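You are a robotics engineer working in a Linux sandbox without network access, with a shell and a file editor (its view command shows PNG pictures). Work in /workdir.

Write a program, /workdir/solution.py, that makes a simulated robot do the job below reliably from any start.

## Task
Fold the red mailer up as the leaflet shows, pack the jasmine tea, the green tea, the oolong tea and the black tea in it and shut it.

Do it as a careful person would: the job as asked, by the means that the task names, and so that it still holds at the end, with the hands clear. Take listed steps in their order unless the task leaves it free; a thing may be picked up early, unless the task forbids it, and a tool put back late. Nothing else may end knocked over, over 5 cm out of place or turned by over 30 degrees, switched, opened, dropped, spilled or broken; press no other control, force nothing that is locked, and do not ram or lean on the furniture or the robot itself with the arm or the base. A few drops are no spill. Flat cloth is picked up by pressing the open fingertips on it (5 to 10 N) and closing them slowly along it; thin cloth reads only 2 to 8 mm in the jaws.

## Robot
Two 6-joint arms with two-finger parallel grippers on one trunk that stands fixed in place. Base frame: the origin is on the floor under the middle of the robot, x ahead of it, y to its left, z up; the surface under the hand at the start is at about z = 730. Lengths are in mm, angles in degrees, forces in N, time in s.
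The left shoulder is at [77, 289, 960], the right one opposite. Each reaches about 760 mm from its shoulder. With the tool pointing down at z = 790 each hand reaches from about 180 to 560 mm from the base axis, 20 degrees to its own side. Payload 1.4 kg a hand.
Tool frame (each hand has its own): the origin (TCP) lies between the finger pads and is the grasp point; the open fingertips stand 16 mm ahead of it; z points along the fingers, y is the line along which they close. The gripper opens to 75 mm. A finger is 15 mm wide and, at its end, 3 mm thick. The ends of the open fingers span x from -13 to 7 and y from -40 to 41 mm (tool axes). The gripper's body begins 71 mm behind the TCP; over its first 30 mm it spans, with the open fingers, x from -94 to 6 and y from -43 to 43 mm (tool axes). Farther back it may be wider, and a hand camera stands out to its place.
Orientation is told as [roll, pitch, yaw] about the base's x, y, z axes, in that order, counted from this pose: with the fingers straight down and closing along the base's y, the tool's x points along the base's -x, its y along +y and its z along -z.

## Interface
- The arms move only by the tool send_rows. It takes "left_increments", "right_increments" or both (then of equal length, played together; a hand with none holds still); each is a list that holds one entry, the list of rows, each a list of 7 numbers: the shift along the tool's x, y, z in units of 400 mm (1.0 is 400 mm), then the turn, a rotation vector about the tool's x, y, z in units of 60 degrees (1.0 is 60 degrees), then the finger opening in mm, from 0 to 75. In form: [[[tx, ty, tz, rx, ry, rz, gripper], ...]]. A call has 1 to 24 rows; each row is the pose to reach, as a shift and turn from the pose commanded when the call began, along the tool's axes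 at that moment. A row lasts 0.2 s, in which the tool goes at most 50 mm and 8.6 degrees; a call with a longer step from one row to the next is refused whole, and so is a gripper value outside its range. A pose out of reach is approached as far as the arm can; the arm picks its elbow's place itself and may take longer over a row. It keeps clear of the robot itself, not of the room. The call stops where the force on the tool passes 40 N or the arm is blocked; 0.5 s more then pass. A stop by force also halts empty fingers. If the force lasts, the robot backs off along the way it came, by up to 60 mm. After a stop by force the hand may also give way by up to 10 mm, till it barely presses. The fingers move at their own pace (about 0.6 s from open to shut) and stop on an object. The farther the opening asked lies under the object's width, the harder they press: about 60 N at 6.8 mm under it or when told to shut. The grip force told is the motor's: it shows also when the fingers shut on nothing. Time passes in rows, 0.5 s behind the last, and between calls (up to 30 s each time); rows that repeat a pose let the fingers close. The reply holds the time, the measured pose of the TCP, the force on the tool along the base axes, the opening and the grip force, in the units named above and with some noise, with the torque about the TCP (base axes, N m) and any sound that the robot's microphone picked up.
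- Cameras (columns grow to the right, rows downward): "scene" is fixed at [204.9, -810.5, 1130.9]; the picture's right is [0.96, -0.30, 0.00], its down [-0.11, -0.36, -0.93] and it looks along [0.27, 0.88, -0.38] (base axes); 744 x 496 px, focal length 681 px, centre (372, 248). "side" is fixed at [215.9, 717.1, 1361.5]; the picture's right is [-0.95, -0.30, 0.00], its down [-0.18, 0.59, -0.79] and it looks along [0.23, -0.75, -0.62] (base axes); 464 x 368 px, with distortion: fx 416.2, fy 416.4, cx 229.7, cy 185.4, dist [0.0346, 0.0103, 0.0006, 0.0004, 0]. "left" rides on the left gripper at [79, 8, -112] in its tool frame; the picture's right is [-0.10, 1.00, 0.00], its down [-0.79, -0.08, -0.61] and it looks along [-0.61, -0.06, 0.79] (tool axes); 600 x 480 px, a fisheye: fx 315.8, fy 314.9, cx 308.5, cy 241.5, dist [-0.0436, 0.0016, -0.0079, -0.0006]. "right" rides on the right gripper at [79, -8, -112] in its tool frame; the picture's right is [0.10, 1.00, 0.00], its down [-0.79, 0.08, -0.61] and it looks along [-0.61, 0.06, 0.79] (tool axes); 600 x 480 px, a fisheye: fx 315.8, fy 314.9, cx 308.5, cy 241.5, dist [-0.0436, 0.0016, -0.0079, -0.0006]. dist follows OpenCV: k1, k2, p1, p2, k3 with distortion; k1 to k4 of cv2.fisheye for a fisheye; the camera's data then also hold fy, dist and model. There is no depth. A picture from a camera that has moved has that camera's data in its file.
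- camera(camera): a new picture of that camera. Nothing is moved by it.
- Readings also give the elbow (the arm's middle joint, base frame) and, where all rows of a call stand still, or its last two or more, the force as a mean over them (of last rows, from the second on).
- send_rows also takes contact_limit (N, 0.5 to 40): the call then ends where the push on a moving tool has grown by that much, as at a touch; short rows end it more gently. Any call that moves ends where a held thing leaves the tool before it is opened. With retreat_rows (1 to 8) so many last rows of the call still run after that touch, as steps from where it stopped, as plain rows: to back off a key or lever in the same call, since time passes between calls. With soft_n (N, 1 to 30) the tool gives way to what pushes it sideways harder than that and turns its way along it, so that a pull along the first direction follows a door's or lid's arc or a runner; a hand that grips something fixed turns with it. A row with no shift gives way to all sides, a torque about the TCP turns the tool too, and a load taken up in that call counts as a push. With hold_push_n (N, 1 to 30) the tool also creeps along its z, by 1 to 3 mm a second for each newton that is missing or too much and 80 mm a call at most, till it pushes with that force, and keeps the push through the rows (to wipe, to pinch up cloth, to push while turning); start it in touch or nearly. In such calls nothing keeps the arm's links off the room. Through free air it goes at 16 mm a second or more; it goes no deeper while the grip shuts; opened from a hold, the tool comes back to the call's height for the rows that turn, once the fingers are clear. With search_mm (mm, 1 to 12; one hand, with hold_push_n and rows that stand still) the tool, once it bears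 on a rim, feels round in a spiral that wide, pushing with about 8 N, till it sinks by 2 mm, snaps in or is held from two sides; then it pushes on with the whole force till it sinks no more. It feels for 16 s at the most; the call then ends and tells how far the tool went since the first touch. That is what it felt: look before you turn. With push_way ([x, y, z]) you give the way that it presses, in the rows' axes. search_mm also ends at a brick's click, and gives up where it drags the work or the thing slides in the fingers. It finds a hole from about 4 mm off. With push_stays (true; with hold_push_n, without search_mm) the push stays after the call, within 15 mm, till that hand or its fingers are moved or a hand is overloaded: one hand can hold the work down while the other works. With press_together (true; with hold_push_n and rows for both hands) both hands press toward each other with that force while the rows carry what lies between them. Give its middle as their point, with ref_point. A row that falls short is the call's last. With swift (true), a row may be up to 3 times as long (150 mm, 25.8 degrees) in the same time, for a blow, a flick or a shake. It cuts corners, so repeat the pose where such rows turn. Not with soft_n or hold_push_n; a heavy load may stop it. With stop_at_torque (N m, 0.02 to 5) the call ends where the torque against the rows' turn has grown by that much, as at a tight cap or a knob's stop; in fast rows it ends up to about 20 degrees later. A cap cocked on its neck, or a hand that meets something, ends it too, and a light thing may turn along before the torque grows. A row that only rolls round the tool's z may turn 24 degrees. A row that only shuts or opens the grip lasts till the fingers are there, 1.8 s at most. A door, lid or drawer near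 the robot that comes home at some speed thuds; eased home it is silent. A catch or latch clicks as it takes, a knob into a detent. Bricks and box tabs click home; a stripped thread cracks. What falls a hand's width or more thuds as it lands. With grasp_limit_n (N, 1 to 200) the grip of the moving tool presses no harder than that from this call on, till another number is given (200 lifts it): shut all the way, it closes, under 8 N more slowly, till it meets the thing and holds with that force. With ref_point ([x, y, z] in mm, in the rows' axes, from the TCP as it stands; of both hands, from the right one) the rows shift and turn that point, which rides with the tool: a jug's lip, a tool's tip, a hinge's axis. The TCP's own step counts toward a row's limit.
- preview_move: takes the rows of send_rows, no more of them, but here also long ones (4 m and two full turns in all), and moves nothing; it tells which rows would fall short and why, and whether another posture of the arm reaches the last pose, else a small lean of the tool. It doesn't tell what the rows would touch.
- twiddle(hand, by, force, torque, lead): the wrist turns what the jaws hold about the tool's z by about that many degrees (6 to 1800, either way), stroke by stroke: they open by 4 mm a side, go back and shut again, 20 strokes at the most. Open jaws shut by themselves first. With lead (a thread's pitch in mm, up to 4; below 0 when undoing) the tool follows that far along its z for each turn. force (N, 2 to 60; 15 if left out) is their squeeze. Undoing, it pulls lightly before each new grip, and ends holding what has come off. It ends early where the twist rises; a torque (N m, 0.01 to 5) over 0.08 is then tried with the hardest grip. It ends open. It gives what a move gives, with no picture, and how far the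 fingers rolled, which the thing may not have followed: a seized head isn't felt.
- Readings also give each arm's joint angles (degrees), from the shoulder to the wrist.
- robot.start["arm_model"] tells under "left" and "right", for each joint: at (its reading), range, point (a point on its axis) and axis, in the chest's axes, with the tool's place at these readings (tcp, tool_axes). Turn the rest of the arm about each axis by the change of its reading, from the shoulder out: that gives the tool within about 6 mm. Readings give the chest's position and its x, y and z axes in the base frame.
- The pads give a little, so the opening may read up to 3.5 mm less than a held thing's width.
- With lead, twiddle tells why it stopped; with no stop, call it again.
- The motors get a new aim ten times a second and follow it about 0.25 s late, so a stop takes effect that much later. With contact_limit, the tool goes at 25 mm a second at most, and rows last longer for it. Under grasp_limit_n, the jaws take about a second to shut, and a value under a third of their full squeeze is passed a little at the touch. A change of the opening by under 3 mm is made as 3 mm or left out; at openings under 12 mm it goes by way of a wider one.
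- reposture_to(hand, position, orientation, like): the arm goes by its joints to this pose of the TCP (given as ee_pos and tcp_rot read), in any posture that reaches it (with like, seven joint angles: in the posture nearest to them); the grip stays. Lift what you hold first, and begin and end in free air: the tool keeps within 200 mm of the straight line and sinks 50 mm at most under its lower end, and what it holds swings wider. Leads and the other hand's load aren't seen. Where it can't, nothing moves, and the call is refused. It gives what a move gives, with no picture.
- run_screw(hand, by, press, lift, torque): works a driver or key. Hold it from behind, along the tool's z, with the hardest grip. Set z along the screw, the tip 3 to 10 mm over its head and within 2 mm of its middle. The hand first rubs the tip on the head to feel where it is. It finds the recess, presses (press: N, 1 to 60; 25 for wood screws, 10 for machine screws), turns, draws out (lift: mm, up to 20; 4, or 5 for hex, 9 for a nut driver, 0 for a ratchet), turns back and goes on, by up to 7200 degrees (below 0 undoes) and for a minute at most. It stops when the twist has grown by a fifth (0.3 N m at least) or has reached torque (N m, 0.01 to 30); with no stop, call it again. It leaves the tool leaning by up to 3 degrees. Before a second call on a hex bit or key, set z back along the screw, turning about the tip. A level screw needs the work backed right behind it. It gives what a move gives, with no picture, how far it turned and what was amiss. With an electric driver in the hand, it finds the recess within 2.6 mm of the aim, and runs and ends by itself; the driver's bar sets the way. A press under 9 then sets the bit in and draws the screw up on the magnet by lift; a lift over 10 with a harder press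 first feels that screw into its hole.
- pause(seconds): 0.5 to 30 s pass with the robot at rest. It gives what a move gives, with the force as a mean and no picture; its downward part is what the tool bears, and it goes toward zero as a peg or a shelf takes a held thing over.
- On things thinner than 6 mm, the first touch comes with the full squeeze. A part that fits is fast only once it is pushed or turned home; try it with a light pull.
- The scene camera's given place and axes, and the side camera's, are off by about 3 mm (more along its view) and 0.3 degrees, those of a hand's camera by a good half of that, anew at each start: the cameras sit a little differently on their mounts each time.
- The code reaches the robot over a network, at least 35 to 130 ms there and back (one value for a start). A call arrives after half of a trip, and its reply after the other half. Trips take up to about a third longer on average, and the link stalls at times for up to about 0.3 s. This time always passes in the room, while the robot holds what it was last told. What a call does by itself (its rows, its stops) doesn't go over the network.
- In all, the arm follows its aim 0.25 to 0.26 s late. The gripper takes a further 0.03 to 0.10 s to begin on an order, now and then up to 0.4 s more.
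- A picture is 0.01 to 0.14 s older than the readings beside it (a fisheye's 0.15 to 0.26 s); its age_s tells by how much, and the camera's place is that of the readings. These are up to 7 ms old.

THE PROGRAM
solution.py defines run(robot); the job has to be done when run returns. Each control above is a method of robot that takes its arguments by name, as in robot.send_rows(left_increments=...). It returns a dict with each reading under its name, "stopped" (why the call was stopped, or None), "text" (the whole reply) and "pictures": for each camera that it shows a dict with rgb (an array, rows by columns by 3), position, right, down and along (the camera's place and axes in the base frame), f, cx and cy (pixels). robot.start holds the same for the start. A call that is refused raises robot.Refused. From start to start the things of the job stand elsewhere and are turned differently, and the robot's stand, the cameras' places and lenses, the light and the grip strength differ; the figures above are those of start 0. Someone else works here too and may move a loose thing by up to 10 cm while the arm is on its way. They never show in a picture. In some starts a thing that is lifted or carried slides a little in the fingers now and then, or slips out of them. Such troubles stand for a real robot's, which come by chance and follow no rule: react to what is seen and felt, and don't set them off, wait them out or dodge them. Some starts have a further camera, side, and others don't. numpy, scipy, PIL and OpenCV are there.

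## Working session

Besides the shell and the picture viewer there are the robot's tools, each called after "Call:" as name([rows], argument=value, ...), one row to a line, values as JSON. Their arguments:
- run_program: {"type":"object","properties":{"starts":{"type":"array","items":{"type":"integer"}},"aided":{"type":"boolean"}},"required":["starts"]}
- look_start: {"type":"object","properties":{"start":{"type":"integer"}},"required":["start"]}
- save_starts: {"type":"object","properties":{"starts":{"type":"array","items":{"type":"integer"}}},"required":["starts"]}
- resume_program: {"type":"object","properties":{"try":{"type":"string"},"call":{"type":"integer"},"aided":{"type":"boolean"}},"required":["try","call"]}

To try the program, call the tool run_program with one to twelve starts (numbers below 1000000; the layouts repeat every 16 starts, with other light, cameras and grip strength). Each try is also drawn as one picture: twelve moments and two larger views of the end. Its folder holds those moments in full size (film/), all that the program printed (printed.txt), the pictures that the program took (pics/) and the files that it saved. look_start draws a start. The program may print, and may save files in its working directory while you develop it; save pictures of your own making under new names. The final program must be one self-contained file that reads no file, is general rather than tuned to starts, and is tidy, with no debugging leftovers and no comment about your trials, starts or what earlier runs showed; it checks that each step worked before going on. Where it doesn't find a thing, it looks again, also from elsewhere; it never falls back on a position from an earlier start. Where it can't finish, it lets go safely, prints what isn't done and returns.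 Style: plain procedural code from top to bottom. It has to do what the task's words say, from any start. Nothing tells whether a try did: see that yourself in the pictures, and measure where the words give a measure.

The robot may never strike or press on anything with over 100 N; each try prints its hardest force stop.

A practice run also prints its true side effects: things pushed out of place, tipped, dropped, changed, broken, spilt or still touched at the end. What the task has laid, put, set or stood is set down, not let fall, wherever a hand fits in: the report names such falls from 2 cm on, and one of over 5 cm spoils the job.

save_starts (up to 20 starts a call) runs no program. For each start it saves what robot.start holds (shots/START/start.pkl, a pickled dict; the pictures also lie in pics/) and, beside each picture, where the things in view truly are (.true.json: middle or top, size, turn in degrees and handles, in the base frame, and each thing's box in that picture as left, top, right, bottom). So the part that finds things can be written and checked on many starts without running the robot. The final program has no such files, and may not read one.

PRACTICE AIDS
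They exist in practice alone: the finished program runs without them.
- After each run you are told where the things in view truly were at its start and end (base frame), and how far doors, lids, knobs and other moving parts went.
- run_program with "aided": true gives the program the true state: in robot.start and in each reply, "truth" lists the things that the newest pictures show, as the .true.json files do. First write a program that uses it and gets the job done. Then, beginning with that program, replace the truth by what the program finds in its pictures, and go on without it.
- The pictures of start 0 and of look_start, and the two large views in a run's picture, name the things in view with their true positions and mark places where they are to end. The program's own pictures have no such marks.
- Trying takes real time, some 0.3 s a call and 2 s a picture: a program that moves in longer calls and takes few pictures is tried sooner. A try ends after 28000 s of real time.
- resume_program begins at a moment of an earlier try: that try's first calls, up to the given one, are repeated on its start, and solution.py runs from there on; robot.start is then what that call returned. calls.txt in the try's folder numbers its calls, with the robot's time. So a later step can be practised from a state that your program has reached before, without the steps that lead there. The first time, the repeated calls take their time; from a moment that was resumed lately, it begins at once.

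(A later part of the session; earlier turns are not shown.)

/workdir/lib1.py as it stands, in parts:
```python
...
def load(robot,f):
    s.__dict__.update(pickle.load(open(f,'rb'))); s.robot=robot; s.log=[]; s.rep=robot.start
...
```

Call:
resume_program(try="018_start0", call=49, aided=true)

```text
start 0: the program ran to its end; ended at 73 s after 20 calls; force stops 0; side effects: present is still touched; picture: runs/020_start0/film.png
truly, at the start (base frame, mm): red mailer middle [413.0, -2.0, 731.0], turned -88.0 degrees; jasmine tea middle [325.0, 313.0, 740.0], turned -120.0 degrees; red mailer inside top [417.0, -2.0, 732.0], turned -88.0 degrees; green tea middle [300.0, -216.0, 740.0], turned 145.0 degrees; oolong tea middle [523.0, 220.0, 740.0], turned 164.0 degrees; black tea middle [454.0, -304.0, 740.0], turned 18.0 degrees; red mailer right inner wall middle [420.0, -187.0, 731.0], turned to 0.0 degrees (shut 90.0, open 0.0); red mailer right front ear middle [333.0, -119.0, 731.0], turned to -0.0 degrees (shut 90.0, open 0.0); red mailer right wall top middle [419.0, -155.0, 731.0], turned to 0.0 degrees (shut 90.0, open 0.0); red mailer right outer wall middle [418.0, -123.0, 731.0], turned to -0.0 degrees (shut 90.0, open 0.0); red mailer left front ear middle [325.0, 109.0, 731.0], turned to -0.0 degrees (shut 90.0, open 0.0); red mailer left outer wall middle [408.0, 119.0, 731.0], turned to -0.0 degrees (shut 90.0, open 0.0); red mailer front wall middle [328.0, -5.0, 731.0], turned to 0.0 degrees (shut 90.0, open 0.0); red mailer left wall top middle [407.0, 151.0, 731.0], turned to 0.0 degrees (shut 90.0, open 0.0); red mailer left inner wall middle [406.0, 183.0, 731.0], turned to 0.0 degrees (shut 90.0, open 0.0); red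 mailer right back ear middle [501.0, -113.0, 731.0], turned to 0.0 degrees (shut 90.0, open 0.0)
truly, at the end (base frame, mm): red mailer middle [413.0, -1.0, 731.0], turned -88.0 degrees; jasmine tea middle [325.0, 313.0, 740.0], turned -120.0 degrees; red mailer inside top [417.0, -1.0, 732.0], turned -88.0 degrees; green tea middle [303.0, -215.0, 740.0], turned 147.0 degrees; oolong tea middle [523.0, 220.0, 740.0], turned 164.0 degrees; black tea middle [454.0, -304.0, 740.0], turned 18.0 degrees; red mailer right back ear middle [501.0, -108.0, 744.0], turned to 31.4 degrees (shut 90.0, open 0.0); red mailer left outer wall middle [407.0, 120.0, 731.0], turned to 0.0 degrees (shut 90.0, open 0.0); red mailer left front ear middle [324.0, 109.0, 731.0], turned to 0.0 degrees (shut 90.0, open 0.0); red mailer front wall middle [328.0, -5.0, 731.0], turned to 0.0 degrees (shut 90.0, open 0.0); red mailer left wall top middle [406.0, 152.0, 731.0], turned to -0.0 degrees (shut 90.0, open 0.0); red mailer right lid wing middle [588.0, -98.0, 731.0], turned to 0.0 degrees (shut 90.0, open 0.0); red mailer right wall top middle [419.0, -155.0, 731.0], turned to -0.0 degrees (shut 90.0, open 0.0); red mailer right inner wall middle [421.0, -186.0, 731.0], turned to -0.0 degrees (shut 90.0, open 0.0); red mailer right outer wall middle [418.0, -123.0, 731.0], turned to 0.0 degrees (shut 90.0, open 0.0); red mailer left back ear middle [492.0, 116.0, 731.0], turned to 0.0 degrees (shut 90.0, open 0.0)
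truly, parts that move: red mailer right inner wall turns from 90 (shut) to 0 (open) degrees: 0 at the start, 0 to 0 on the way, -0 at the end; red mailer right front ear turns from 90 (shut) to 0 (open) degrees: -0 at the start, -0 to -0 on the way, 0 at the end; red mailer right wall top turns from 90 (shut) to 0 (open) degrees: 0 at the start, 0 to 0 on the way, -0 at the end; red mailer right outer wall turns from 90 (shut) to 0 (open) degrees: -0 at the start, -0 to -0 on the way, 0 at the end; red mailer left front ear turns from 90 (shut) to 0 (open) degrees: -0 at the start, -0 to -0 on the way, 0 at the end; red mailer left outer wall turns from 90 (shut) to 0 (open) degrees: -0 at the start, -0 to -0 on the way, 0 at the end; red mailer front wall turns from 90 (shut) to 0 (open) degrees: 0 at the start, 0 to 0 on the way, 0 at the end; red mailer left wall top turns from 90 (shut) to 0 (open) degrees: 0 at the start, 0 to 0 on the way, -0 at the end
local 0.12 209 [-1.7  0.1  0.8]
 r tip [  95.8 -152.3    4.9] err [ 3.8 -2.3  1.9] [-1. -1. -0.] F [-11.1, 1.1, 3.5] g 74.8 lag [ 0.5  1.3 -0.1 -1.2 -1.4  1. ]
under T 413.0 -1.0 -88.0  {'rbe': 17.9}
 r tip [  94.4 -112.4    4.8] err [ 2.4 -7.4  0.8] [-0.  0. -1.] F [10.0, -6.4, -0.7] g 74.5 lag [ 1.2 -0.9  0.6 -0.8  0.4  0.6]
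in T 413.0 -1.0 -87.0  {'bw': 1.1, 'rbe': 31.4}
 r tip [ 90.4 -88.    6.5] err [  0.4 -13.   -7.5] [-1.  1. -1.] F [9.6, -5.4, -2.8] g 74.8 lag [ 1.7 -1.9  0.9 -1.6 -0.3  1.5]
60 T 413.0 -1.0 -88.0  {'bw': 2.5, 'rbe': 69.7}
 r tip [ 69.7 -88.8  11.3] err [ -6.3 -13.8 -21.3] [-3.  3. -2.] F [7.0, -1.4, -5.0] g 75.0 lag [ 1.1 -2.6  0.1 -2.  -1.9 -0.2]
85 T 413.0 -1.0 -88.0  {'rbe': 42.6}
 r tip [ 57.8 -76.7  39. ] err [-1.6 -1.7  1.1] [ 0.  0. -0.] F [3.8, -0.2, -2.0] g 74.8 lag [ 0.6 -0.8  0.4 -0.8  1.  -1.1]
CHECKPOINT c3 call 66
released T 413.0 -1.0 -88.0  {'rbe': 31.4}
```

```bash
cd /workdir; ls; cat lib1.py; cat steps.py; cat solution.py
```

```text
__pycache__
dry.py
geo.py
kin0.py
lib0.py
lib1.py
pics
runs
shots
solution.py
start0
steps.py
tmp
vis0.py
import numpy as np, pickle, time, cv2
from scipy.spatial.transform import Rotation as Rot
from kin0 import *
from vis0 import *
from geo import *
np.set_printoptions(precision=1,suppress=True,linewidth=200)
R0=np.diag([-1.,1,-1]); HANDS=('left','right'); inv=np.linalg.inv
def rpy(r,p,y): return Rot.from_euler('xyz',[r,p,y],degrees=True).as_matrix()@R0
def T(p,R=np.eye(3)):
    M=np.eye(4); M[:3,:3]=R; M[:3,3]=p; return M
def pose(rep,h): return T(rep[h+'_ee_pos'],rpy(*rep[h+'_tcp_rot']))
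def angles(M): return Rot.from_matrix(M[:3,:3]@R0).as_euler('xyz',degrees=True)
def interp(A,B,t):
    r=Rot.from_matrix(A[:3,:3].T@B[:3,:3]).as_rotvec()
    return T(A[:3,3]+(B[:3,3]-A[:3,3])*t,A[:3,:3]@Rot.from_rotvec(r*t).as_matrix())
def dist(A,B): return np.linalg.norm(A[:3,3]-B[:3,3]),np.degrees(Rot.from_matrix(A[:3,:3].T@B[:3,:3]).magnitude())
LAG=np.radians([.37,1.25,.95,.85,.9,.85]); KP=np.array([80,80,80,10,10,10.]); PLAY=np.radians([.22,0,0,0,.1,.2])
class S: pass
s=S(); s.dry=False; s.ang={}; s.verbose=False
def init(robot):
    s.robot=robot; s.rep=robot.start; s.log=[]; s.a={}; s.obs=[]; s.truth={}; s.n=0
    for h in HANDS:
        a=s.a[h]=arm(robot.start,h); a.update(cmd=pose(s.rep,h),gap=75,off=np.zeros(6),dir=np.zeros(6),F=np.zeros(3),play=np.zeros(6))
        a['q']=joints(s.rep,h); a['X']=inv(pose(s.rep,h))@campose(robot.start['pictures'][h])
    note(s.rep)
    for h in HANDS: s.a[h]['aim']=tool(h)
def save(name):
    if s.dry: return
    pickle.dump({k:v for k,v in s.__dict__.items() if k not in('robot','log','rep','dry')},open(name+'.pkl','wb')); print('CHECKPOINT',name,'call',s.n)
def load(robot,f):
    s.__dict__.update(pickle.load(open(f,'rb'))); s.robot=robot; s.log=[]; s.rep=robot.start
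def call(name,**kw):
    r=getattr(s.robot,name)(**kw); s.n+=1
    for t in r.get('truth') or []: s.truth[t['name']]=t
    if name!='camera': note(r)
    return r
def note(r):
    s.rep=r
    for h in HANDS:
        a=s.a[h]; q=ik(a,pose(r,h),joints(r,h))[0]; a['play']=np.clip(a['play']-(q-a['q']),-PLAY,PLAY); a['q']=q
    for l in r['text'].split('\n'):
        if not (l.startswith(('left_','right_','clock','chest')) or 'allow a turn' in l): print('  !',s.n,l)
def tool(h):
    a=s.a[h]; return fk(a,a['q']+a['off']+a['play'])
def sync(h,M):
    call('reposture_to',hand=h,position=M[:3,3].tolist(),orientation=angles(M).tolist()); a=s.a[h]; a['cmd']=M.copy(); a['aim']=tool(h)
def send(cmds,gaps,**kw):
    n=len(next(iter(cmds.values()))); rows={h:[] for h in cmds}; last={h:s.a[h]['cmd'] for h in cmds}
    for i in range(n):
        m=max(int(np.ceil(max(dist(last[h],cmds[h][i])[0]/48,dist(last[h],cmds[h][i])[1]/8.3,1e-6))) for h in cmds)
        for h in cmds:
            rows[h]+=[(interp(last[h],cmds[h][i],(k+1)/m),gaps[h][i]) for k in range(m)]; last[h]=cmds[h][i]
    n=len(rows[h])
    for i in range(0,n,24):
        args={}
        for h in cmds:
            out=[]
            for M,g in rows[h][i:i+24]:
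                D=inv(s.a[h]['cmd'])@M
                out.append([*(D[:3,3]/400).tolist(),*(Rot.from_matrix(D[:3,:3]).as_rotvec(degrees=True)/60).tolist(),float(g)])
            args[h+'_increments']=[out]
        r=call('send_rows',**args,**kw)
        for h in cmds: s.a[h]['cmd'],s.a[h]['gap']=rows[h][i:i+24][-1]
        if r['stopped'] or 'short by' in r['text']: raise RuntimeError('stopped')
def follow(paths,gaps={},forces={},hold=1,**kw):
    cmds={};G={};Q={h:[] for h in paths};marg=99; n=max(len(p) for p in paths.values())
    for h,P in paths.items():
        a=s.a[h]; P=list(P)+[P[-1]]*(n-len(P)+hold); q=a['q']+a['off']+a['play']; ref=q.copy(); cmds[h]=[]
        F=np.array(forces.get(h,a['F']),float)
        F=np.array([a['F']+(F-a['F'])*min(1,(i+1)/n) for i in range(len(P))]) if F.ndim==1 else np.array(list(F)+[F[-1]]*(len(P)-len(F)))
        g=gaps.get(h,a['gap']); G[h]=[g]*len(P) if np.isscalar(g) else list(g)+[g[-1]]*(len(P)-len(g))
        if np.any(a['F']): ref=ik(a,a['aim'],q)[0]
        for M,f in zip(P,F):
            q,e=ik(a,M,q)
            if e>.5: raise RuntimeError(f'{h} no IK {M[:3,3]}')
            d=q-ref; mv=np.abs(d)>np.radians(.12); a['dir']=np.where(mv,np.sign(d),a['dir']*(.6 if len(cmds[h])<n else 1)); ref=np.where(mv,q,ref)
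            qc=q-a['off']+a['dir']*(LAG+PLAY)+fk(a,q,True)[1][:3].T@f/1000/KP
            m=np.degrees(np.minimum(qc-a['rng'][:,0],a['rng'][:,1]-qc))
            if m.min()<1.5 and not s.dry: raise RuntimeError(f'{h} joint limit {np.degrees(qc)} at {M[:3,3]}')
            cmds[h].append(fk(a,qc)); Q[h].append(q); marg=min(marg,m.min())
        a['aim']=P[-1]; a['F']=F[-1]
    cl=[];pg={}
    for i in range(len(P)):
        b={k:balls(s.a[k],Q[k][i],G[k][i]) if k in Q else balls(s.a[k],s.a[k]['q']+s.a[k]['off'],s.a[k]['gap']) for k in HANDS}
        cl.append(apart(*b.values()))
        for k in Q:
            for n_,d in panel_gap((b[k][:,:3]-s.B[:3,3])@s.B[:3,:3],b[k][:,3],s.ang).items():
                if d.min()<min(3,pg.get(n_,9)): pg[n_]=round(d.min())
            pg['plat']=min(pg.get('plat',999),round((np.hypot(np.maximum(b[k][:,0]-170,0),np.maximum(b[k][:,2]-850,0))-b[k][:,3]).min()))
            pg['tab']=min(pg.get('tab',999),round((b[k][:,2]-730-b[k][:,3])[b[k][:,3]>4].min()))
    if s.dry or min(cl)<15: print('   ',list(paths),'marg %.0f clear %.0f'%(marg,min(cl)),np.degrees(q).round(),pg)
    if s.dry:
        for h in Q: s.a[h]['q']=Q[h][-1]-s.a[h]['off']; s.a[h]['gap']=G[h][-1]
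        return
    if min(cl)<3: raise RuntimeError('hands too close')
    send(cmds,G,**kw)
def line(A,B,step=40,turn=7):
    d,r=dist(A,B); n=max(1,int(np.ceil(max(d/step,r/turn)))); return [interp(A,B,(i+1)/n) for i in range(n)]
def through(h,Ms,step=40,turn=7):
    out=[];A=s.a[h]['aim']
    for M in Ms: out+=line(A,M,step,turn); A=M
    return out
def go(h,*Ms,step=40,turn=7,gap=None,F=None,hold=1,**kw):
    follow({h:through(h,Ms,step,turn)},{} if gap is None else {h:gap},{} if F is None else {h:F},hold,**kw)
def settle(h,tol=1.,n=4):
    if s.dry: return
    a=s.a[h]
    for k in range(n):
        M=tool(h)
        if np.linalg.norm((M-a['aim'])[:3]@[0,0,16,1])<tol and dist(M,a['aim'])[1]<1: break
        q=a['q']+a['off']+a['play']; d=ik(a,a['aim'],q)[0]-q; qc=ik(a,a['cmd'],a['q'])[0]; lag=qc-a['q']
        mv=np.abs(d)>np.radians(.06); sg=np.sign(d)
        new=np.where(sg*lag>LAG*.5,lag+d,d+sg*(LAG*.8+PLAY))
        a['dir']=np.where(mv,sg,a['dir'])
        send({h:[fk(a,a['q']+np.where(mv,new,lag*.7))]*2},{h:[a['gap']]*2})
def pic(c): return None if s.dry else call('camera',camera=c)['pictures'][c]
def calibrate():
    "joint offsets of both arms and the blank's place from all sightings"
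    def res(x):
        B=frame(x[12],x[13],x[14]); r=[x[:12]/np.radians(2)]
        for c,q,C in s.obs:
            if c in HANDS:
                k=HANDS.index(c)*6; D=inv(fk(s.a[c],q+x[k:k+6]))@B@C@inv(s.a[c]['X']); w=(1,.006)
            else: D=inv(q)@B@C; w=(3,.005)
            r+=[D[:3,3]/w[0],rotvec(D[:3,:3])/w[1]]
        return np.concatenate(r)
    from scipy.optimize import least_squares
    o=least_squares(res,np.r_[s.a['left']['off'],s.a['right']['off'],s.B[:2,3],np.degrees(np.arctan2(s.B[1,0],s.B[0,0]))]); x=o.x
    s.a['left']['off']=x[:6]; s.a['right']['off']=x[6:12]; s.B=frame(*x[12:])
    print('calib',np.degrees(x[:12]),x[12:],'rms',np.sqrt(np.mean(o.fun**2)).round(2))
def sight(c,p=None):
    p=p or pic(c); C0=campose(p) if c not in HANDS else tool(c)@s.a[c]['X']
    C,r,n=fit_flat(p,inv(s.B)@C0)
    if c in HANDS and s.verbose: print('sight',c,round(r,2),n,'tip diff',(C@inv(s.a[c]['X'])-inv(s.B)@tool(c))[:3]@[0,0,16,1])
    s.obs.append((c,s.a[c]['q']+s.a[c]['play'] if c in HANDS else C0,C))
def rz(a): return rotm([0,0,1],np.radians(a))
def rx(a): return rotm([1,0,0],np.radians(a))
def ry(a): return rotm([0,1,0],np.radians(a))
def at(p,R,tip=(2,0,16)):
    "tool pose with its point tip at p of the mailer frame"
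    R=R@R0; return s.B@T(np.array(p,float)-R@np.array(tip,float),R)
def show(tag,h,tip=(2,0,16)):
    if s.dry: return
    a=s.a[h]; M=inv(s.B)@tool(h); A=inv(s.B)@a['aim']; t=np.r_[tip,1]
    print(tag,h[0],'tip',M[:3]@t,'err',(M-A)[:3]@t,np.degrees(rotvec(M[:3,:3]@A[:3,:3].T)).round(),'F',s.rep[h+'_wrist_force'],'g',s.rep[h+'_finger_gap'],*(['lag',np.degrees(ik(a,a['cmd'],a['q'])[0]-a['q'])] if s.verbose else []))
def state(tag=''):
    if s.dry: return print(tag)
    m=s.truth.get('red mailer',{})
    print(tag,'T',*(m.get('centre') or [0,0,0])[:2],m.get('yaw'),m.get('tilt') or '',{''.join(w[0] for w in n.split()[2:])+('k' if 'tuck' in n else ''):t['now'] for n,t in s.truth.items() if abs(t.get('now',0))>.5})
def local(h):
    if s.dry: return
    p=pic(h); C,r,n=fit_flat(p,inv(s.B)@tool(h)@s.a[h]['X'],rngs=(20,12,8,5,3,3)); M=s.B@C@inv(s.a[h]['X']); a=s.a[h]
    print('local',round(r,2),n,(inv(s.B)@(M-tool(h)))[:3]@[0,0,16,1])
    a['off']=ik(a,M,a['q'])[0]-a['q']-a['play']
def cs(a): return np.cos(np.radians(a)),np.sin(np.radians(a))
SIDE={'left':1,'right':-1}
def way(h,yaw=0,pitch=0,lean=0):
    "yaw: toe turned inward; pitch: fingers point toward the toe; lean: fingers point inward"
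    g=SIDE[h]; return rz(-g*yaw)@ry(-pitch)@rx(-g*lean)
def outer_tip(h,gap=75): return (2,SIDE[h]*gap/2,16)
def look(tag,*cams):
    for c in cams or ('scene',): pic(c)
    state(tag)
from lib1 import *
L,R='left','right'
def hold(h,p,W,gap,f=20):
    go(h,at([p[0],p[1],25],W),gap=gap,hold=2); go(h,at([p[0],p[1],2],W),step=8,hold=1); go(h,s.a[h]['aim'],F=[0,0,-f],hold=2)
def unhold(h,up=60):
    go(h,T([0,0,10])@s.a[h]['aim'],F=[0,0,0],hold=0); go(h,T([0,0,up])@s.a[h]['aim'])
def stroke(h,edge,d,r,W,t,f=7,top=45,loc=True):
    "edge: point of the free edge; d: inward direction"
    e=np.r_[edge,0.]; d=np.r_[d,0.]; z=np.array([0,0,1.]); D=s.B[:3,:3]@d
    go(h,at(e-8*d+6*z,W,t),step=15,hold=2)
    if loc: local(h)
    go(h,at(e-6*d,W,t),step=3,hold=2,F=[0,0,-1])
    go(h,at(e,W,t),step=3,hold=3,F=f*D-z)
    A=np.arange(9,top+1,9)
    follow({h:[at(e+d*r*(1-cs(a)[0])+z*(r*cs(a)[1]+min(a,30)*.2),W,t) for a in A]},forces={h:[f*(D*cs(a)[0]-z*cs(a)[1]) for a in A]},hold=0)
    go(h,at(e-d*15+z*r*cs(top)[1],W,t),F=[0,0,0],step=15)
import sys,os; sys.path.insert(0,'/workdir')
from steps import *
def run(robot):
    load(robot,'/workdir/runs/018_start0/c2.pkl'); s.verbose=True
    t=(7,-37.5,16); P=lambda u,v,w,pitch=0:at([u,v,w],way(R,0,pitch,60),t)
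    go(R,T([0,-10,40])@s.a[R]['aim']); go(R,P(92,-160,30),gap=75,hold=2);go(R,P(92,-155,5),step=10,hold=2); local(R); go(R,P(92,-150,3),step=10,hold=2); show('',R,t)
    go(R,P(92,-105,4),step=10,hold=1); look('under',R,'scene');show('',R,t)
    go(R,P(92,-95,8),P(90,-75,14),step=6,hold=2); look('in',R,'scene');show('',R,t)
    arc=lambda a:P(56+40*cs(a)[0],-75,40*cs(a)[1]-2,np.clip(a-30,0,52))
    go(R,*[arc(a) for a in (30,45,60)],step=8,hold=2); look('60',R,'scene');show('',R,t)
    go(R,*[arc(a) for a in (70,80,85)],step=8,hold=2); look('85',R,'scene');show('',R,t)
    save('c3')
    go(R,*[arc(a) for a in (70,55,40,30)],P(92,-160,15),step=15,hold=2); look('released',R,'scene')
```

```bash
cd /workdir; cat geo.py; cat kin0.py; cat vis0.py; cat dry.py; cat tmp/mont.py
```

```text
import numpy as np
from kin0 import *
def both(half): return half+[(u,-v) for u,v in half[::-1]]
PANELS={'floor':(None,None,None,both([(-56,92),(56,92)])),
 'front':('floor',(-56,0),(-1,0),both([(-56,90),(-114.5,90),(-114.5,10),(-111.5,7),(-104.5,2)])),
 'back':('floor',(56,0),(1,0),both([(56,90),(114.7,90)])),
 'lid':('back',(114.7,0),(1,0),both([(114.7,83.3),(224,83.3)])),
 'tuck':('lid',(224,0),(1,0),both([(224,78.5),(258,78.5),(265,77),(272,72.5),(276,66),(277.5,58)]))}
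for n,g in(('L',1),('R',-1)):
    m=lambda P,k=1:[(k*u,g*v) for u,v in P]
    ear=[(59,89),(112.5,89),(111,116),(97,141.3),(62,141.3),(59,138)]
    PANELS['fear'+n]=('front',(0,89*g),(0,g),m(ear,-1)); PANELS['bear'+n]=('back',(0,89*g),(0,g),m(ear))
    PANELS['outer'+n]=('floor',(0,92*g),(0,g),m([(-57,92),(57,92),(57,150.5),(-57,150.5)]))
    PANELS['top'+n]=('outer'+n,(0,150.5*g),(0,g),m([(-55,150.5),(55,150.5),(55,156.3),(-55,156.3)]))
    PANELS['inner'+n]=('top'+n,(0,156.3*g),(0,g),m([(-53.5,156.3),(53.5,156.3),(50.7,213.3),(-50.7,213.3)]))
    PANELS['wing'+n]=('lid',(0,82*g),(0,g),m([(118.5,82),(120,93),(125,103),(135,114),(148,123.5),(163,132.5),(202.5,132.5),(218.5,84),(218.5,82)]))
def folded(ang):
    out={}
    for n,(par,p,d,_) in PANELS.items():
        M=np.eye(4)
        if par:
            R=rotm([d[1],-d[0],0],np.radians(ang.get(n,0))); p=np.array([*p,1.]); M[:3,:3]=R; M[:3,3]=p-R@p; M=out[par]@M
        out[n]=M
    return out
def panel_gap(pts,rad,ang):
    "least distance from balls (mailer frame) to each panel"
    out={}
    for n,M in folded(ang).items():
        q=(pts-M[:3,3])@M[:3,:3]; A=np.array(PANELS[n][3],float); E=np.roll(A,-1,0)-A; D=q[:,None,:2]-A
        t=np.clip((D*E).sum(2)/(E*E).sum(1),0,1); d=np.linalg.norm(D-t[...,None]*E,axis=2).min(1)
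        y=D[...,1]; cross=((y<0)!=(y-E[:,1]<0))&(D[...,0]<E[:,0]*y/np.where(E[:,1]==0,1,E[:,1]))
        d[cross.sum(1)%2==1]=0
        out[n]=np.hypot(d,q[:,2]-1)-1-rad
    return out
FINGER=np.array([(5.5,14.5),(-1.5,14.5),(5,5),(-10,5),(4,-5),(-8,-5),(-18,-5),(3,-15),(-12,-15),(-26,-15),(2,-27),(-18,-27),(-38,-27),(0,-39),(-25,-39),(-55,-39),(-2,-51),(-25,-51),(-50,-51),(-75,-48),(-95,-51)])
def hand_balls(gap):
    t=(3+(14.5-FINGER[:,1])*.28)/2; t=np.minimum(t,np.interp(FINGER[:,0],[-95,-50],[6,11]))
    out=[np.c_[FINGER[:,0],g*(gap/2+t),FINGER[:,1],t] for g in(-1,1)]
    out.append([(x,y,-76,16) for x in(-80,-56,-32,-8) for y in(-30,0,30)]+[(-72,0,-98,18)]+[(-44,0,z,31) for z in(-100,-125,-150)]+[(15,0,-122,8),(45,0,-122,8),(85,0,-120,22)])
    out.append([(x,g*max(54-gap/2,30),-78,8) for x in(-6,-82) for g in(-1,1)])
    return np.vstack(out)
def balls(a,q,gap):
    M,J,P=fk(a,q,True); b=hand_balls(gap); o=J[3:,4]*np.sign(J[3:,4]@(P[4]-P[5]))
    arm_=[(*(P[4]+o*k),31) for k in(-35,-5,20)]+[(*(P[3]+(P[2]-P[3])*k),42) for k in(0,.2,.4,.6,.8,1)]+[(*((P[3]+P[4])/2),35)]
    return np.vstack([np.c_[b[:,:3]@M[:3,:3].T+M[:3,3],b[:,3]],arm_])
def apart(A,B): return (np.linalg.norm(A[:,None,:3]-B[None,:,:3],axis=2)-A[:,None,3]-B[None,:,3]).min()
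import numpy as np
from scipy.spatial.transform import Rotation as Rot
J6=[0,1,3,4,5,6]
def rotm(a,t):
    K=np.array([[0,-a[2],a[1]],[a[2],0,-a[0]],[-a[1],a[0],0]]); return np.eye(3)+np.sin(t)*K+(1-np.cos(t))*K@K
def rotvec(R):
    v=np.array([R[2,1]-R[1,2],R[0,2]-R[2,0],R[1,0]-R[0,1]])/2; s=np.linalg.norm(v); c=(np.trace(R)-1)/2
    if s<1e-9: return v
    return v/s*np.arctan2(s,c)
def arm(start,h):
    m=start['arm_model'][h]; c=np.array([0,0,960.])
    ax=np.array(m['axis'])[J6]; ax/=np.linalg.norm(ax,axis=1)[:,None]
    U,_,V=np.linalg.svd(np.array(m['tool_axes']).T); M=np.eye(4); M[:3,:3]=U@V; M[:3,3]=m['tcp']+c
    return dict(at=np.radians(m['at'])[J6],rng=np.radians(m['range'])[J6],pt=np.array(m['point'])[J6]+c,ax=ax,M=M)
def fk(a,q,jac=False):
    R=np.eye(3); t=np.zeros(3); A=[];P=[]
    for i in range(6):
        A.append(R@a['ax'][i]); P.append(R@a['pt'][i]+t)
        r=rotm(a['ax'][i],q[i]-a['at'][i]); t=t+R@(a['pt'][i]-r@a['pt'][i]); R=R@r
    M=np.eye(4); M[:3,:3]=R@a['M'][:3,:3]; M[:3,3]=R@a['M'][:3,3]+t
    if not jac: return M
    A=np.array(A);P=np.array(P)
    return M,np.vstack([np.cross(A,M[:3,3]-P).T,A.T]),P
def ik(a,M,q,lim=False):
    q=np.array(q,float); W=np.array([1,1,1,200,200,200.])
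    for it in range(40):
        F,J,_=fk(a,q,True); e=np.r_[M[:3,3]-F[:3,3],rotvec(M[:3,:3]@F[:3,:3].T)]*W
        if np.abs(e).max()<.01: break
        J=J*W[:,None]; d=np.linalg.solve(J.T@J+np.eye(6)*4,J.T@e); q+=d*min(1,.4/np.abs(d).max())
        if lim: q=np.clip(q,a['rng'][:,0],a['rng'][:,1])
    return q,np.abs(e).max()
def joints(rep,h): return np.radians(rep[h+'_joint angles'])[J6]
import numpy as np, cv2, json
from scipy.spatial.transform import Rotation as Rot
def loadpic(f):
    p=json.load(open(f[:-4]+'.json')); p={k:(np.array(v) if isinstance(v,list) else v) for k,v in p.items()}
    p['rgb']=cv2.imread(f)[:,:,::-1].copy(); return p
def campose(p):
    M=np.eye(4); R=np.stack([p['right'],p['down'],p['along']],1); U,_,V=np.linalg.svd(R); M[:3,:3]=U@V; M[:3,3]=p['position']; return M
def proj(p,C,P):
    Q=(P-C[:3,3])@C[:3,:3]
    fy=p.get('fy',p['f'])
    if p.get('model')=='fisheye':
        r=np.hypot(Q[...,0],Q[...,1])+1e-9; t=np.arctan2(r,Q[...,2]); k=p['dist']; t2=t*t
        d=t*(1+t2*(k[0]+t2*(k[1]+t2*(k[2]+t2*k[3]))))/r
        x,y=Q[...,0]*d,Q[...,1]*d
    else:
        x,y=Q[...,0]/Q[...,2],Q[...,1]/Q[...,2]
        if 'dist' in p:
            k=p['dist']; r2=x*x+y*y; g=1+r2*(k[0]+r2*(k[1]+r2*k[4]))
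            x,y=x*g+2*k[2]*x*y+k[3]*(r2+2*x*x),y*g+k[2]*(r2+2*y*y)+2*k[3]*x*y
    return np.stack([p['f']*x+p['cx'],fy*y+p['cy']],-1)
def frame(x,y,h,z=730):
    M=np.eye(4); M[:3,:3]=Rot.from_euler('z',h,degrees=True).as_matrix(); M[:3,3]=x,y,z; return M
def rect(p,C,B,u=(-130,290),v=(-230,230),res=3,w=2):
    uu=np.arange(u[0],u[1],1/res); vv=np.arange(v[0],v[1],1/res)
    U,V=np.meshgrid(uu,vv,indexing='ij'); P=np.stack([U,V,0*U+w],-1)@B[:3,:3].T+B[:3,3]
    q=proj(p,C,P).astype(np.float32)
    return cv2.remap(p['rgb'],q[...,0],q[...,1],cv2.INTER_CUBIC)
HALF=[(-114.5,11),(-114.5,89),None,(-112.5,91),(-111,116),(-97,141.3),(-62,141.3),None,(-57,143),(-57,151),None,(-53.5,154),(-50.7,213.3),(-41,213.3),None,(-19,213.3),(19,213.3),None,(41,213.3),(50.7,213.3),(53.5,154),None,(57,151),(57,143),None,(62,141.3),(97,141.3),(111,116),(112,100),None,(122,97),(125,103),(135,114),(148,123.5),(163,132.5),(202.5,132.5),(218.5,84),None,(227,78.5),(258,78.5),(265,77),(272,72.5),(276,66),(277.5,58),(277.5,0)]
def outline(half=HALF,step=4):
    P=[];N=[]
    for sg in(1,-1):
        for a,b in zip(half,half[1:]):
            if a is None or b is None: continue
            a=np.array(a,float);b=np.array(b,float);L=np.linalg.norm(b-a);n=int(L/step)
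            if L<4: continue
            d=(b-a)/L
            for t in (np.arange(n)+.5)/n:
                q=a+(b-a)*t; P.append([q[0],sg*q[1],2]); N.append([-d[1],sg*d[0],0])
    return np.array(P),np.array(N)
def redness(p):
    im=p['rgb'].astype(np.float32)
    return im
def sample(im,q):
    q=q.astype(np.float32); return cv2.remap(im,q[...,0],q[...,1],cv2.INTER_LINEAR,borderValue=0)
def find_edges(p,C,P,N,rng):
    im=p['rgb'].astype(np.float32)
    q=proj(p,C,P); tq=proj(p,C,P+np.cross(N,[0,0,1.])*.5)-q; n=np.stack([tq[:,1],-tq[:,0]],1); n/=np.linalg.norm(n,axis=1)[:,None]
    n*=np.sign(((proj(p,C,P+N*.5)-q)*n).sum(1))[:,None]
    ts=np.arange(-rng-3,rng+3.01,.5)
    S=sample(im,q[:,None]+n[:,None]*ts[None,:,None])
    r=(S[...,0]-S[...,1])/(S[...,0]+S[...,1]+8)
    lin=S[...,1]
    a=r[:,:-12]; b=r[:,12:]; tc=ts[6:-6]
    g=r[:,4:-8]-r[:,8:-4]
    tab=(S[:,12:,0]-S[:,12:,2])/(S[:,12:,0]+S[:,12:,2]+8)
    ok=(a>.3)&(b<.25)&(tab>.1)
    sc=np.where(ok,g,0)*np.exp(-.5*(tc/rng)**2)
    k=sc.argmax(1); i=np.arange(len(P)); good=sc[i,k]>.05
    # half level crossing of green
    off=tc[k].copy()
    for j in np.where(good)[0]:
        seg=lin[j,k[j]:k[j]+13]; m=(seg[0]+seg[-1])/2; c=np.where((seg[:-1]<m)&(seg[1:]>=m))[0]
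        if len(c)==0: good[j]=False; continue
        c=c[-1]; off[j]=ts[k[j]+c]+.5*(m-seg[c])/(seg[c+1]-seg[c])
    return q+n*off[:,None],n,good
def bump(C,x):
    D=np.eye(4); D[:3,:3]=Rot.from_rotvec(x[3:]).as_matrix(); D[:3,3]=x[:3]; return C@D
def fit_flat(p,C,rngs=(30,20,12,8,5,3,3),P=None,N=None):
    "C camera in the mailer frame"
    if P is None: P,N=outline()
    C0=C.copy(); x=np.zeros(6); sig=np.array([8,8,8,.06,.06,.06])
    for rng in rngs:
        C=bump(C0,x)
        Pp=P.copy(); Pp[((C[:3,3]-P)*N).sum(1)>0,2]=0.3
        e,n,good=find_edges(p,C,Pp,N,rng)
        f=lambda x:((proj(p,bump(C0,x),Pp[good])-e[good])*n[good]).sum(1)
        for it in range(4):
            r=f(x); J=np.stack([(f(x+np.eye(6)[k]*sig[k]*1e-3)-r)/1e-3 for k in range(6)],1)
            w=1/(1+(r/(rng/4))**2)/max(rng/4,1)**2
            x=x-sig*np.linalg.solve(J.T@(J*w[:,None])+np.eye(6),J.T@(w*r)+x/sig)
    return bump(C0,x),np.median(abs(r)),good.sum()
import sys,pickle; sys.path.insert(0,'/workdir')
import lib1,solution
class R: pass
r=R(); r.start=pickle.load(open('shots/%s/start.pkl'%(sys.argv[1] if len(sys.argv)>1 else 0),'rb')); lib1.s.dry=True
solution.run(r)
import sys,cv2,numpy as np
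def mont(files,out,cols=2,w=None,crop=None,scale=1,gamma=None):
    ims=[]
    for f in files:
        im=cv2.imread(f) if isinstance(f,str) else f
        if crop: im=im[crop[1]:crop[3],crop[0]:crop[2]]
        if gamma: im=(255*(im/255.)**gamma).astype(np.uint8)
        if scale!=1: im=cv2.resize(im,None,fx=scale,fy=scale,interpolation=cv2.INTER_CUBIC if scale>1 else cv2.INTER_AREA)
        im=im.copy()
        if isinstance(f,str): cv2.putText(im,f.split('/')[-1][:-4],(3,14),0,.5,(0,255,255),1)
        ims.append(im)
    H=max(i.shape[0] for i in ims);W=max(i.shape[1] for i in ims)
    rows=(len(ims)+cols-1)//cols
    o=np.zeros((H*rows,W*cols,3),np.uint8)
    for k,i in enumerate(ims): o[k//cols*H:k//cols*H+i.shape[0],k%cols*W:k%cols*W+i.shape[1]]=i
    cv2.imwrite(out,o)
if __name__=='__main__':
    import argparse
    a=argparse.ArgumentParser();a.add_argument('f',nargs='+');a.add_argument('-o',default='/workdir/tmp/m.png');a.add_argument('-c',type=int,default=2);a.add_argument('-s',type=float,default=1);a.add_argument('-k',type=int,nargs=4);a.add_argument('-g',type=float)
    a=a.parse_args();mont(a.f,a.o,a.c,crop=a.k,scale=a.s,gamma=a.g)
```

View /workdir/start0/pics/000_scene.png

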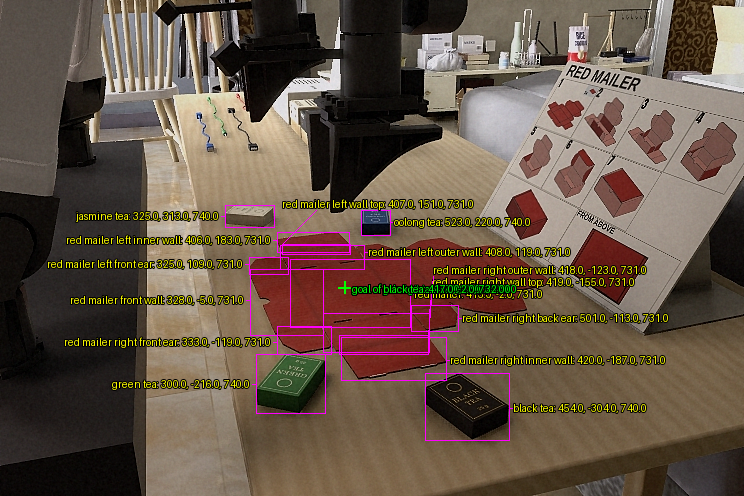

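```bash
cd /workdir; python3 -c "
import json
d=json.load(open('shots/0/pics/000_scene.true.json')) if __import__('os').path.exists('shots/0/pics/000_scene.true.json') else None
print(str(d)[:2500])
"; ls shots/0 shots/0/pics runs/020_start0; cat runs/020_start0/printed.txt | tail -30
```

```text
{'time_s': 0.0, 'things': [{'name': 'red mailer', 'centre': [413.0, -2.0, 731.0], 'size': [184.0, 112.0, 2.0], 'yaw': -88.0, 'tilt': 0, 'foot_top_z': [730.0, 732.0], 'box': [290, 259, 410, 327]}, {'name': 'jasmine tea', 'centre': [325.0, 313.0, 740.0], 'size': [46.0, 70.0, 20.0], 'yaw': -120.0, 'tilt': 0, 'foot_top_z': [730.0, 750.0], 'box': [225, 205, 274, 227]}, {'name': 'red mailer inside', 'top': [417.0, -2.0, 732.0], 'size': [142.0, 86.0], 'yaw': -88.0}, {'name': 'green tea', 'centre': [300.0, -216.0, 740.0], 'size': [46.0, 70.0, 20.0], 'yaw': 145.0, 'tilt': 0, 'foot_top_z': [730.0, 750.0], 'box': [256, 354, 325, 413]}, {'name': 'oolong tea', 'centre': [523.0, 220.0, 740.0], 'size': [46.0, 70.0, 20.0], 'yaw': 164.0, 'tilt': 0, 'foot_top_z': [730.0, 750.0], 'box': [361, 210, 390, 235]}, {'name': 'black tea', 'centre': [454.0, -304.0, 740.0], 'size': [46.0, 70.0, 20.0], 'yaw': 18.0, 'tilt': 0, 'foot_top_z': [730.0, 750.0], 'box': [425, 373, 509, 440]}, {'name': 'red mailer right inner wall', 'centre': [420.0, -187.0, 731.0], 'handles': [[421.0, -208.0, 731.0]], 'moves': 'turns', 'axis': [-1.0, -0.04, 0.0], 'pivot': [419.0, -158.0, 731.0], 'now': 0.0, 'shut_open': [90.0, 0.0], 'box': [341, 337, 446, 380]}, {'name': 'red mailer right front ear', 'centre': [333.0, -119.0, 731.0], 'handles': [[338.0, -138.0, 731.0]], 'moves': 'turns', 'axis': [-1.0, -0.04, 0.0], 'pivot': [330.0, -94.0, 731.0], 'now': -0.0, 'shut_open': [90.0, 0.0], 'box': [277, 326, 331, 354]}, {'name': 'red mailer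 right wall top', 'centre': [419.0, -155.0, 731.0], 'moves': 'turns', 'axis': [-1.0, -0.04, 0.0], 'pivot': [419.0, -152.0, 731.0], 'now': 0.0, 'shut_open': [90.0, 0.0], 'box': [339, 335, 428, 354]}, {'name': 'red mailer right outer wall', 'centre': [418.0, -123.0, 731.0], 'moves': 'turns', 'axis': [-1.0, -0.04, 0.0], 'pivot': [416.0, -94.0, 731.0], 'now': -0.0, 'shut_open': [90.0, 0.0], 'box': [323, 313, 429, 352]}, {'name': 'red mailer left front ear', 'centre': [325.0, 109.0, 731.0], 'handles': [[328.0, 128.0, 731.0]], 'moves': 'turns', 'axis': [1.0, 0.04, 0.0], 'pivot': [323.0, 84.0, 731.0], 'now': -0.0, 'shut_open': [90.0, 0.0], 'box': [249, 257, 288, 274]}, {'name': 'red mailer left outer wall', 'centre': [408.0, 119.0, 731.0], 'moves': 'turns', 'axis': [1.0, 0.04, 0.0], 'pivot': [409.0, 90.0, 731.0], 'now': -0.0, 'shut_open': [90.0, 0.0], 'box': [280, 245, 364, 269]}, {'name': 'red mailer front wall', 'centre': [328.0, -5.0, 731.0], 'moves': 'turns', 'axis': [-0.04, 1.0, 0.0
runs/020_start0:
c3.pkl
calls.txt
film
film.png
pics
printed.txt
solution.py

shots/0:
pics
start.pkl

shots/0/pics:
000_left.json
000_left.png
000_left.true.json
000_right.json
000_right.png
000_right.true.json
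000_scene.json
000_scene.png
000_scene.true.json
000_side.json
000_side.png
000_side.true.json
local 0.12 209 [-1.7  0.1  0.8]
 r tip [  95.8 -152.3    4.9] err [ 3.8 -2.3  1.9] [-1. -1. -0.] F [-11.1, 1.1, 3.5] g 74.8 lag [ 0.5  1.3 -0.1 -1.2 -1.4  1. ]
under T 413.0 -1.0 -88.0  {'rbe': 17.9}
 r tip [  94.4 -112.4    4.8] err [ 2.4 -7.4  0.8] [-0.  0. -1.] F [10.0, -6.4, -0.7] g 74.5 lag [ 1.2 -0.9  0.6 -0.8  0.4  0.6]
in T 413.0 -1.0 -87.0  {'bw': 1.1, 'rbe': 31.4}
 r tip [ 90.4 -88.    6.5] err [  0.4 -13.   -7.5] [-1.  1. -1.] F [9.6, -5.4, -2.8] g 74.8 lag [ 1.7 -1.9  0.9 -1.6 -0.3  1.5]
60 T 413.0 -1.0 -88.0  {'bw': 2.5, 'rbe': 69.7}
 r tip [ 69.7 -88.8  11.3] err [ -6.3 -13.8 -21.3] [-3.  3. -2.] F [7.0, -1.4, -5.0] g 75.0 lag [ 1.1 -2.6  0.1 -2.  -1.9 -0.2]
85 T 413.0 -1.0 -88.0  {'rbe': 42.6}
 r tip [ 57.8 -76.7  39. ] err [-1.6 -1.7  1.1] [ 0.  0. -0.] F [3.8, -0.2, -2.0] g 74.8 lag [ 0.6 -0.8  0.4 -0.8  1.  -1.1]
CHECKPOINT c3 call 66
released T 413.0 -1.0 -88.0  {'rbe': 31.4}
```

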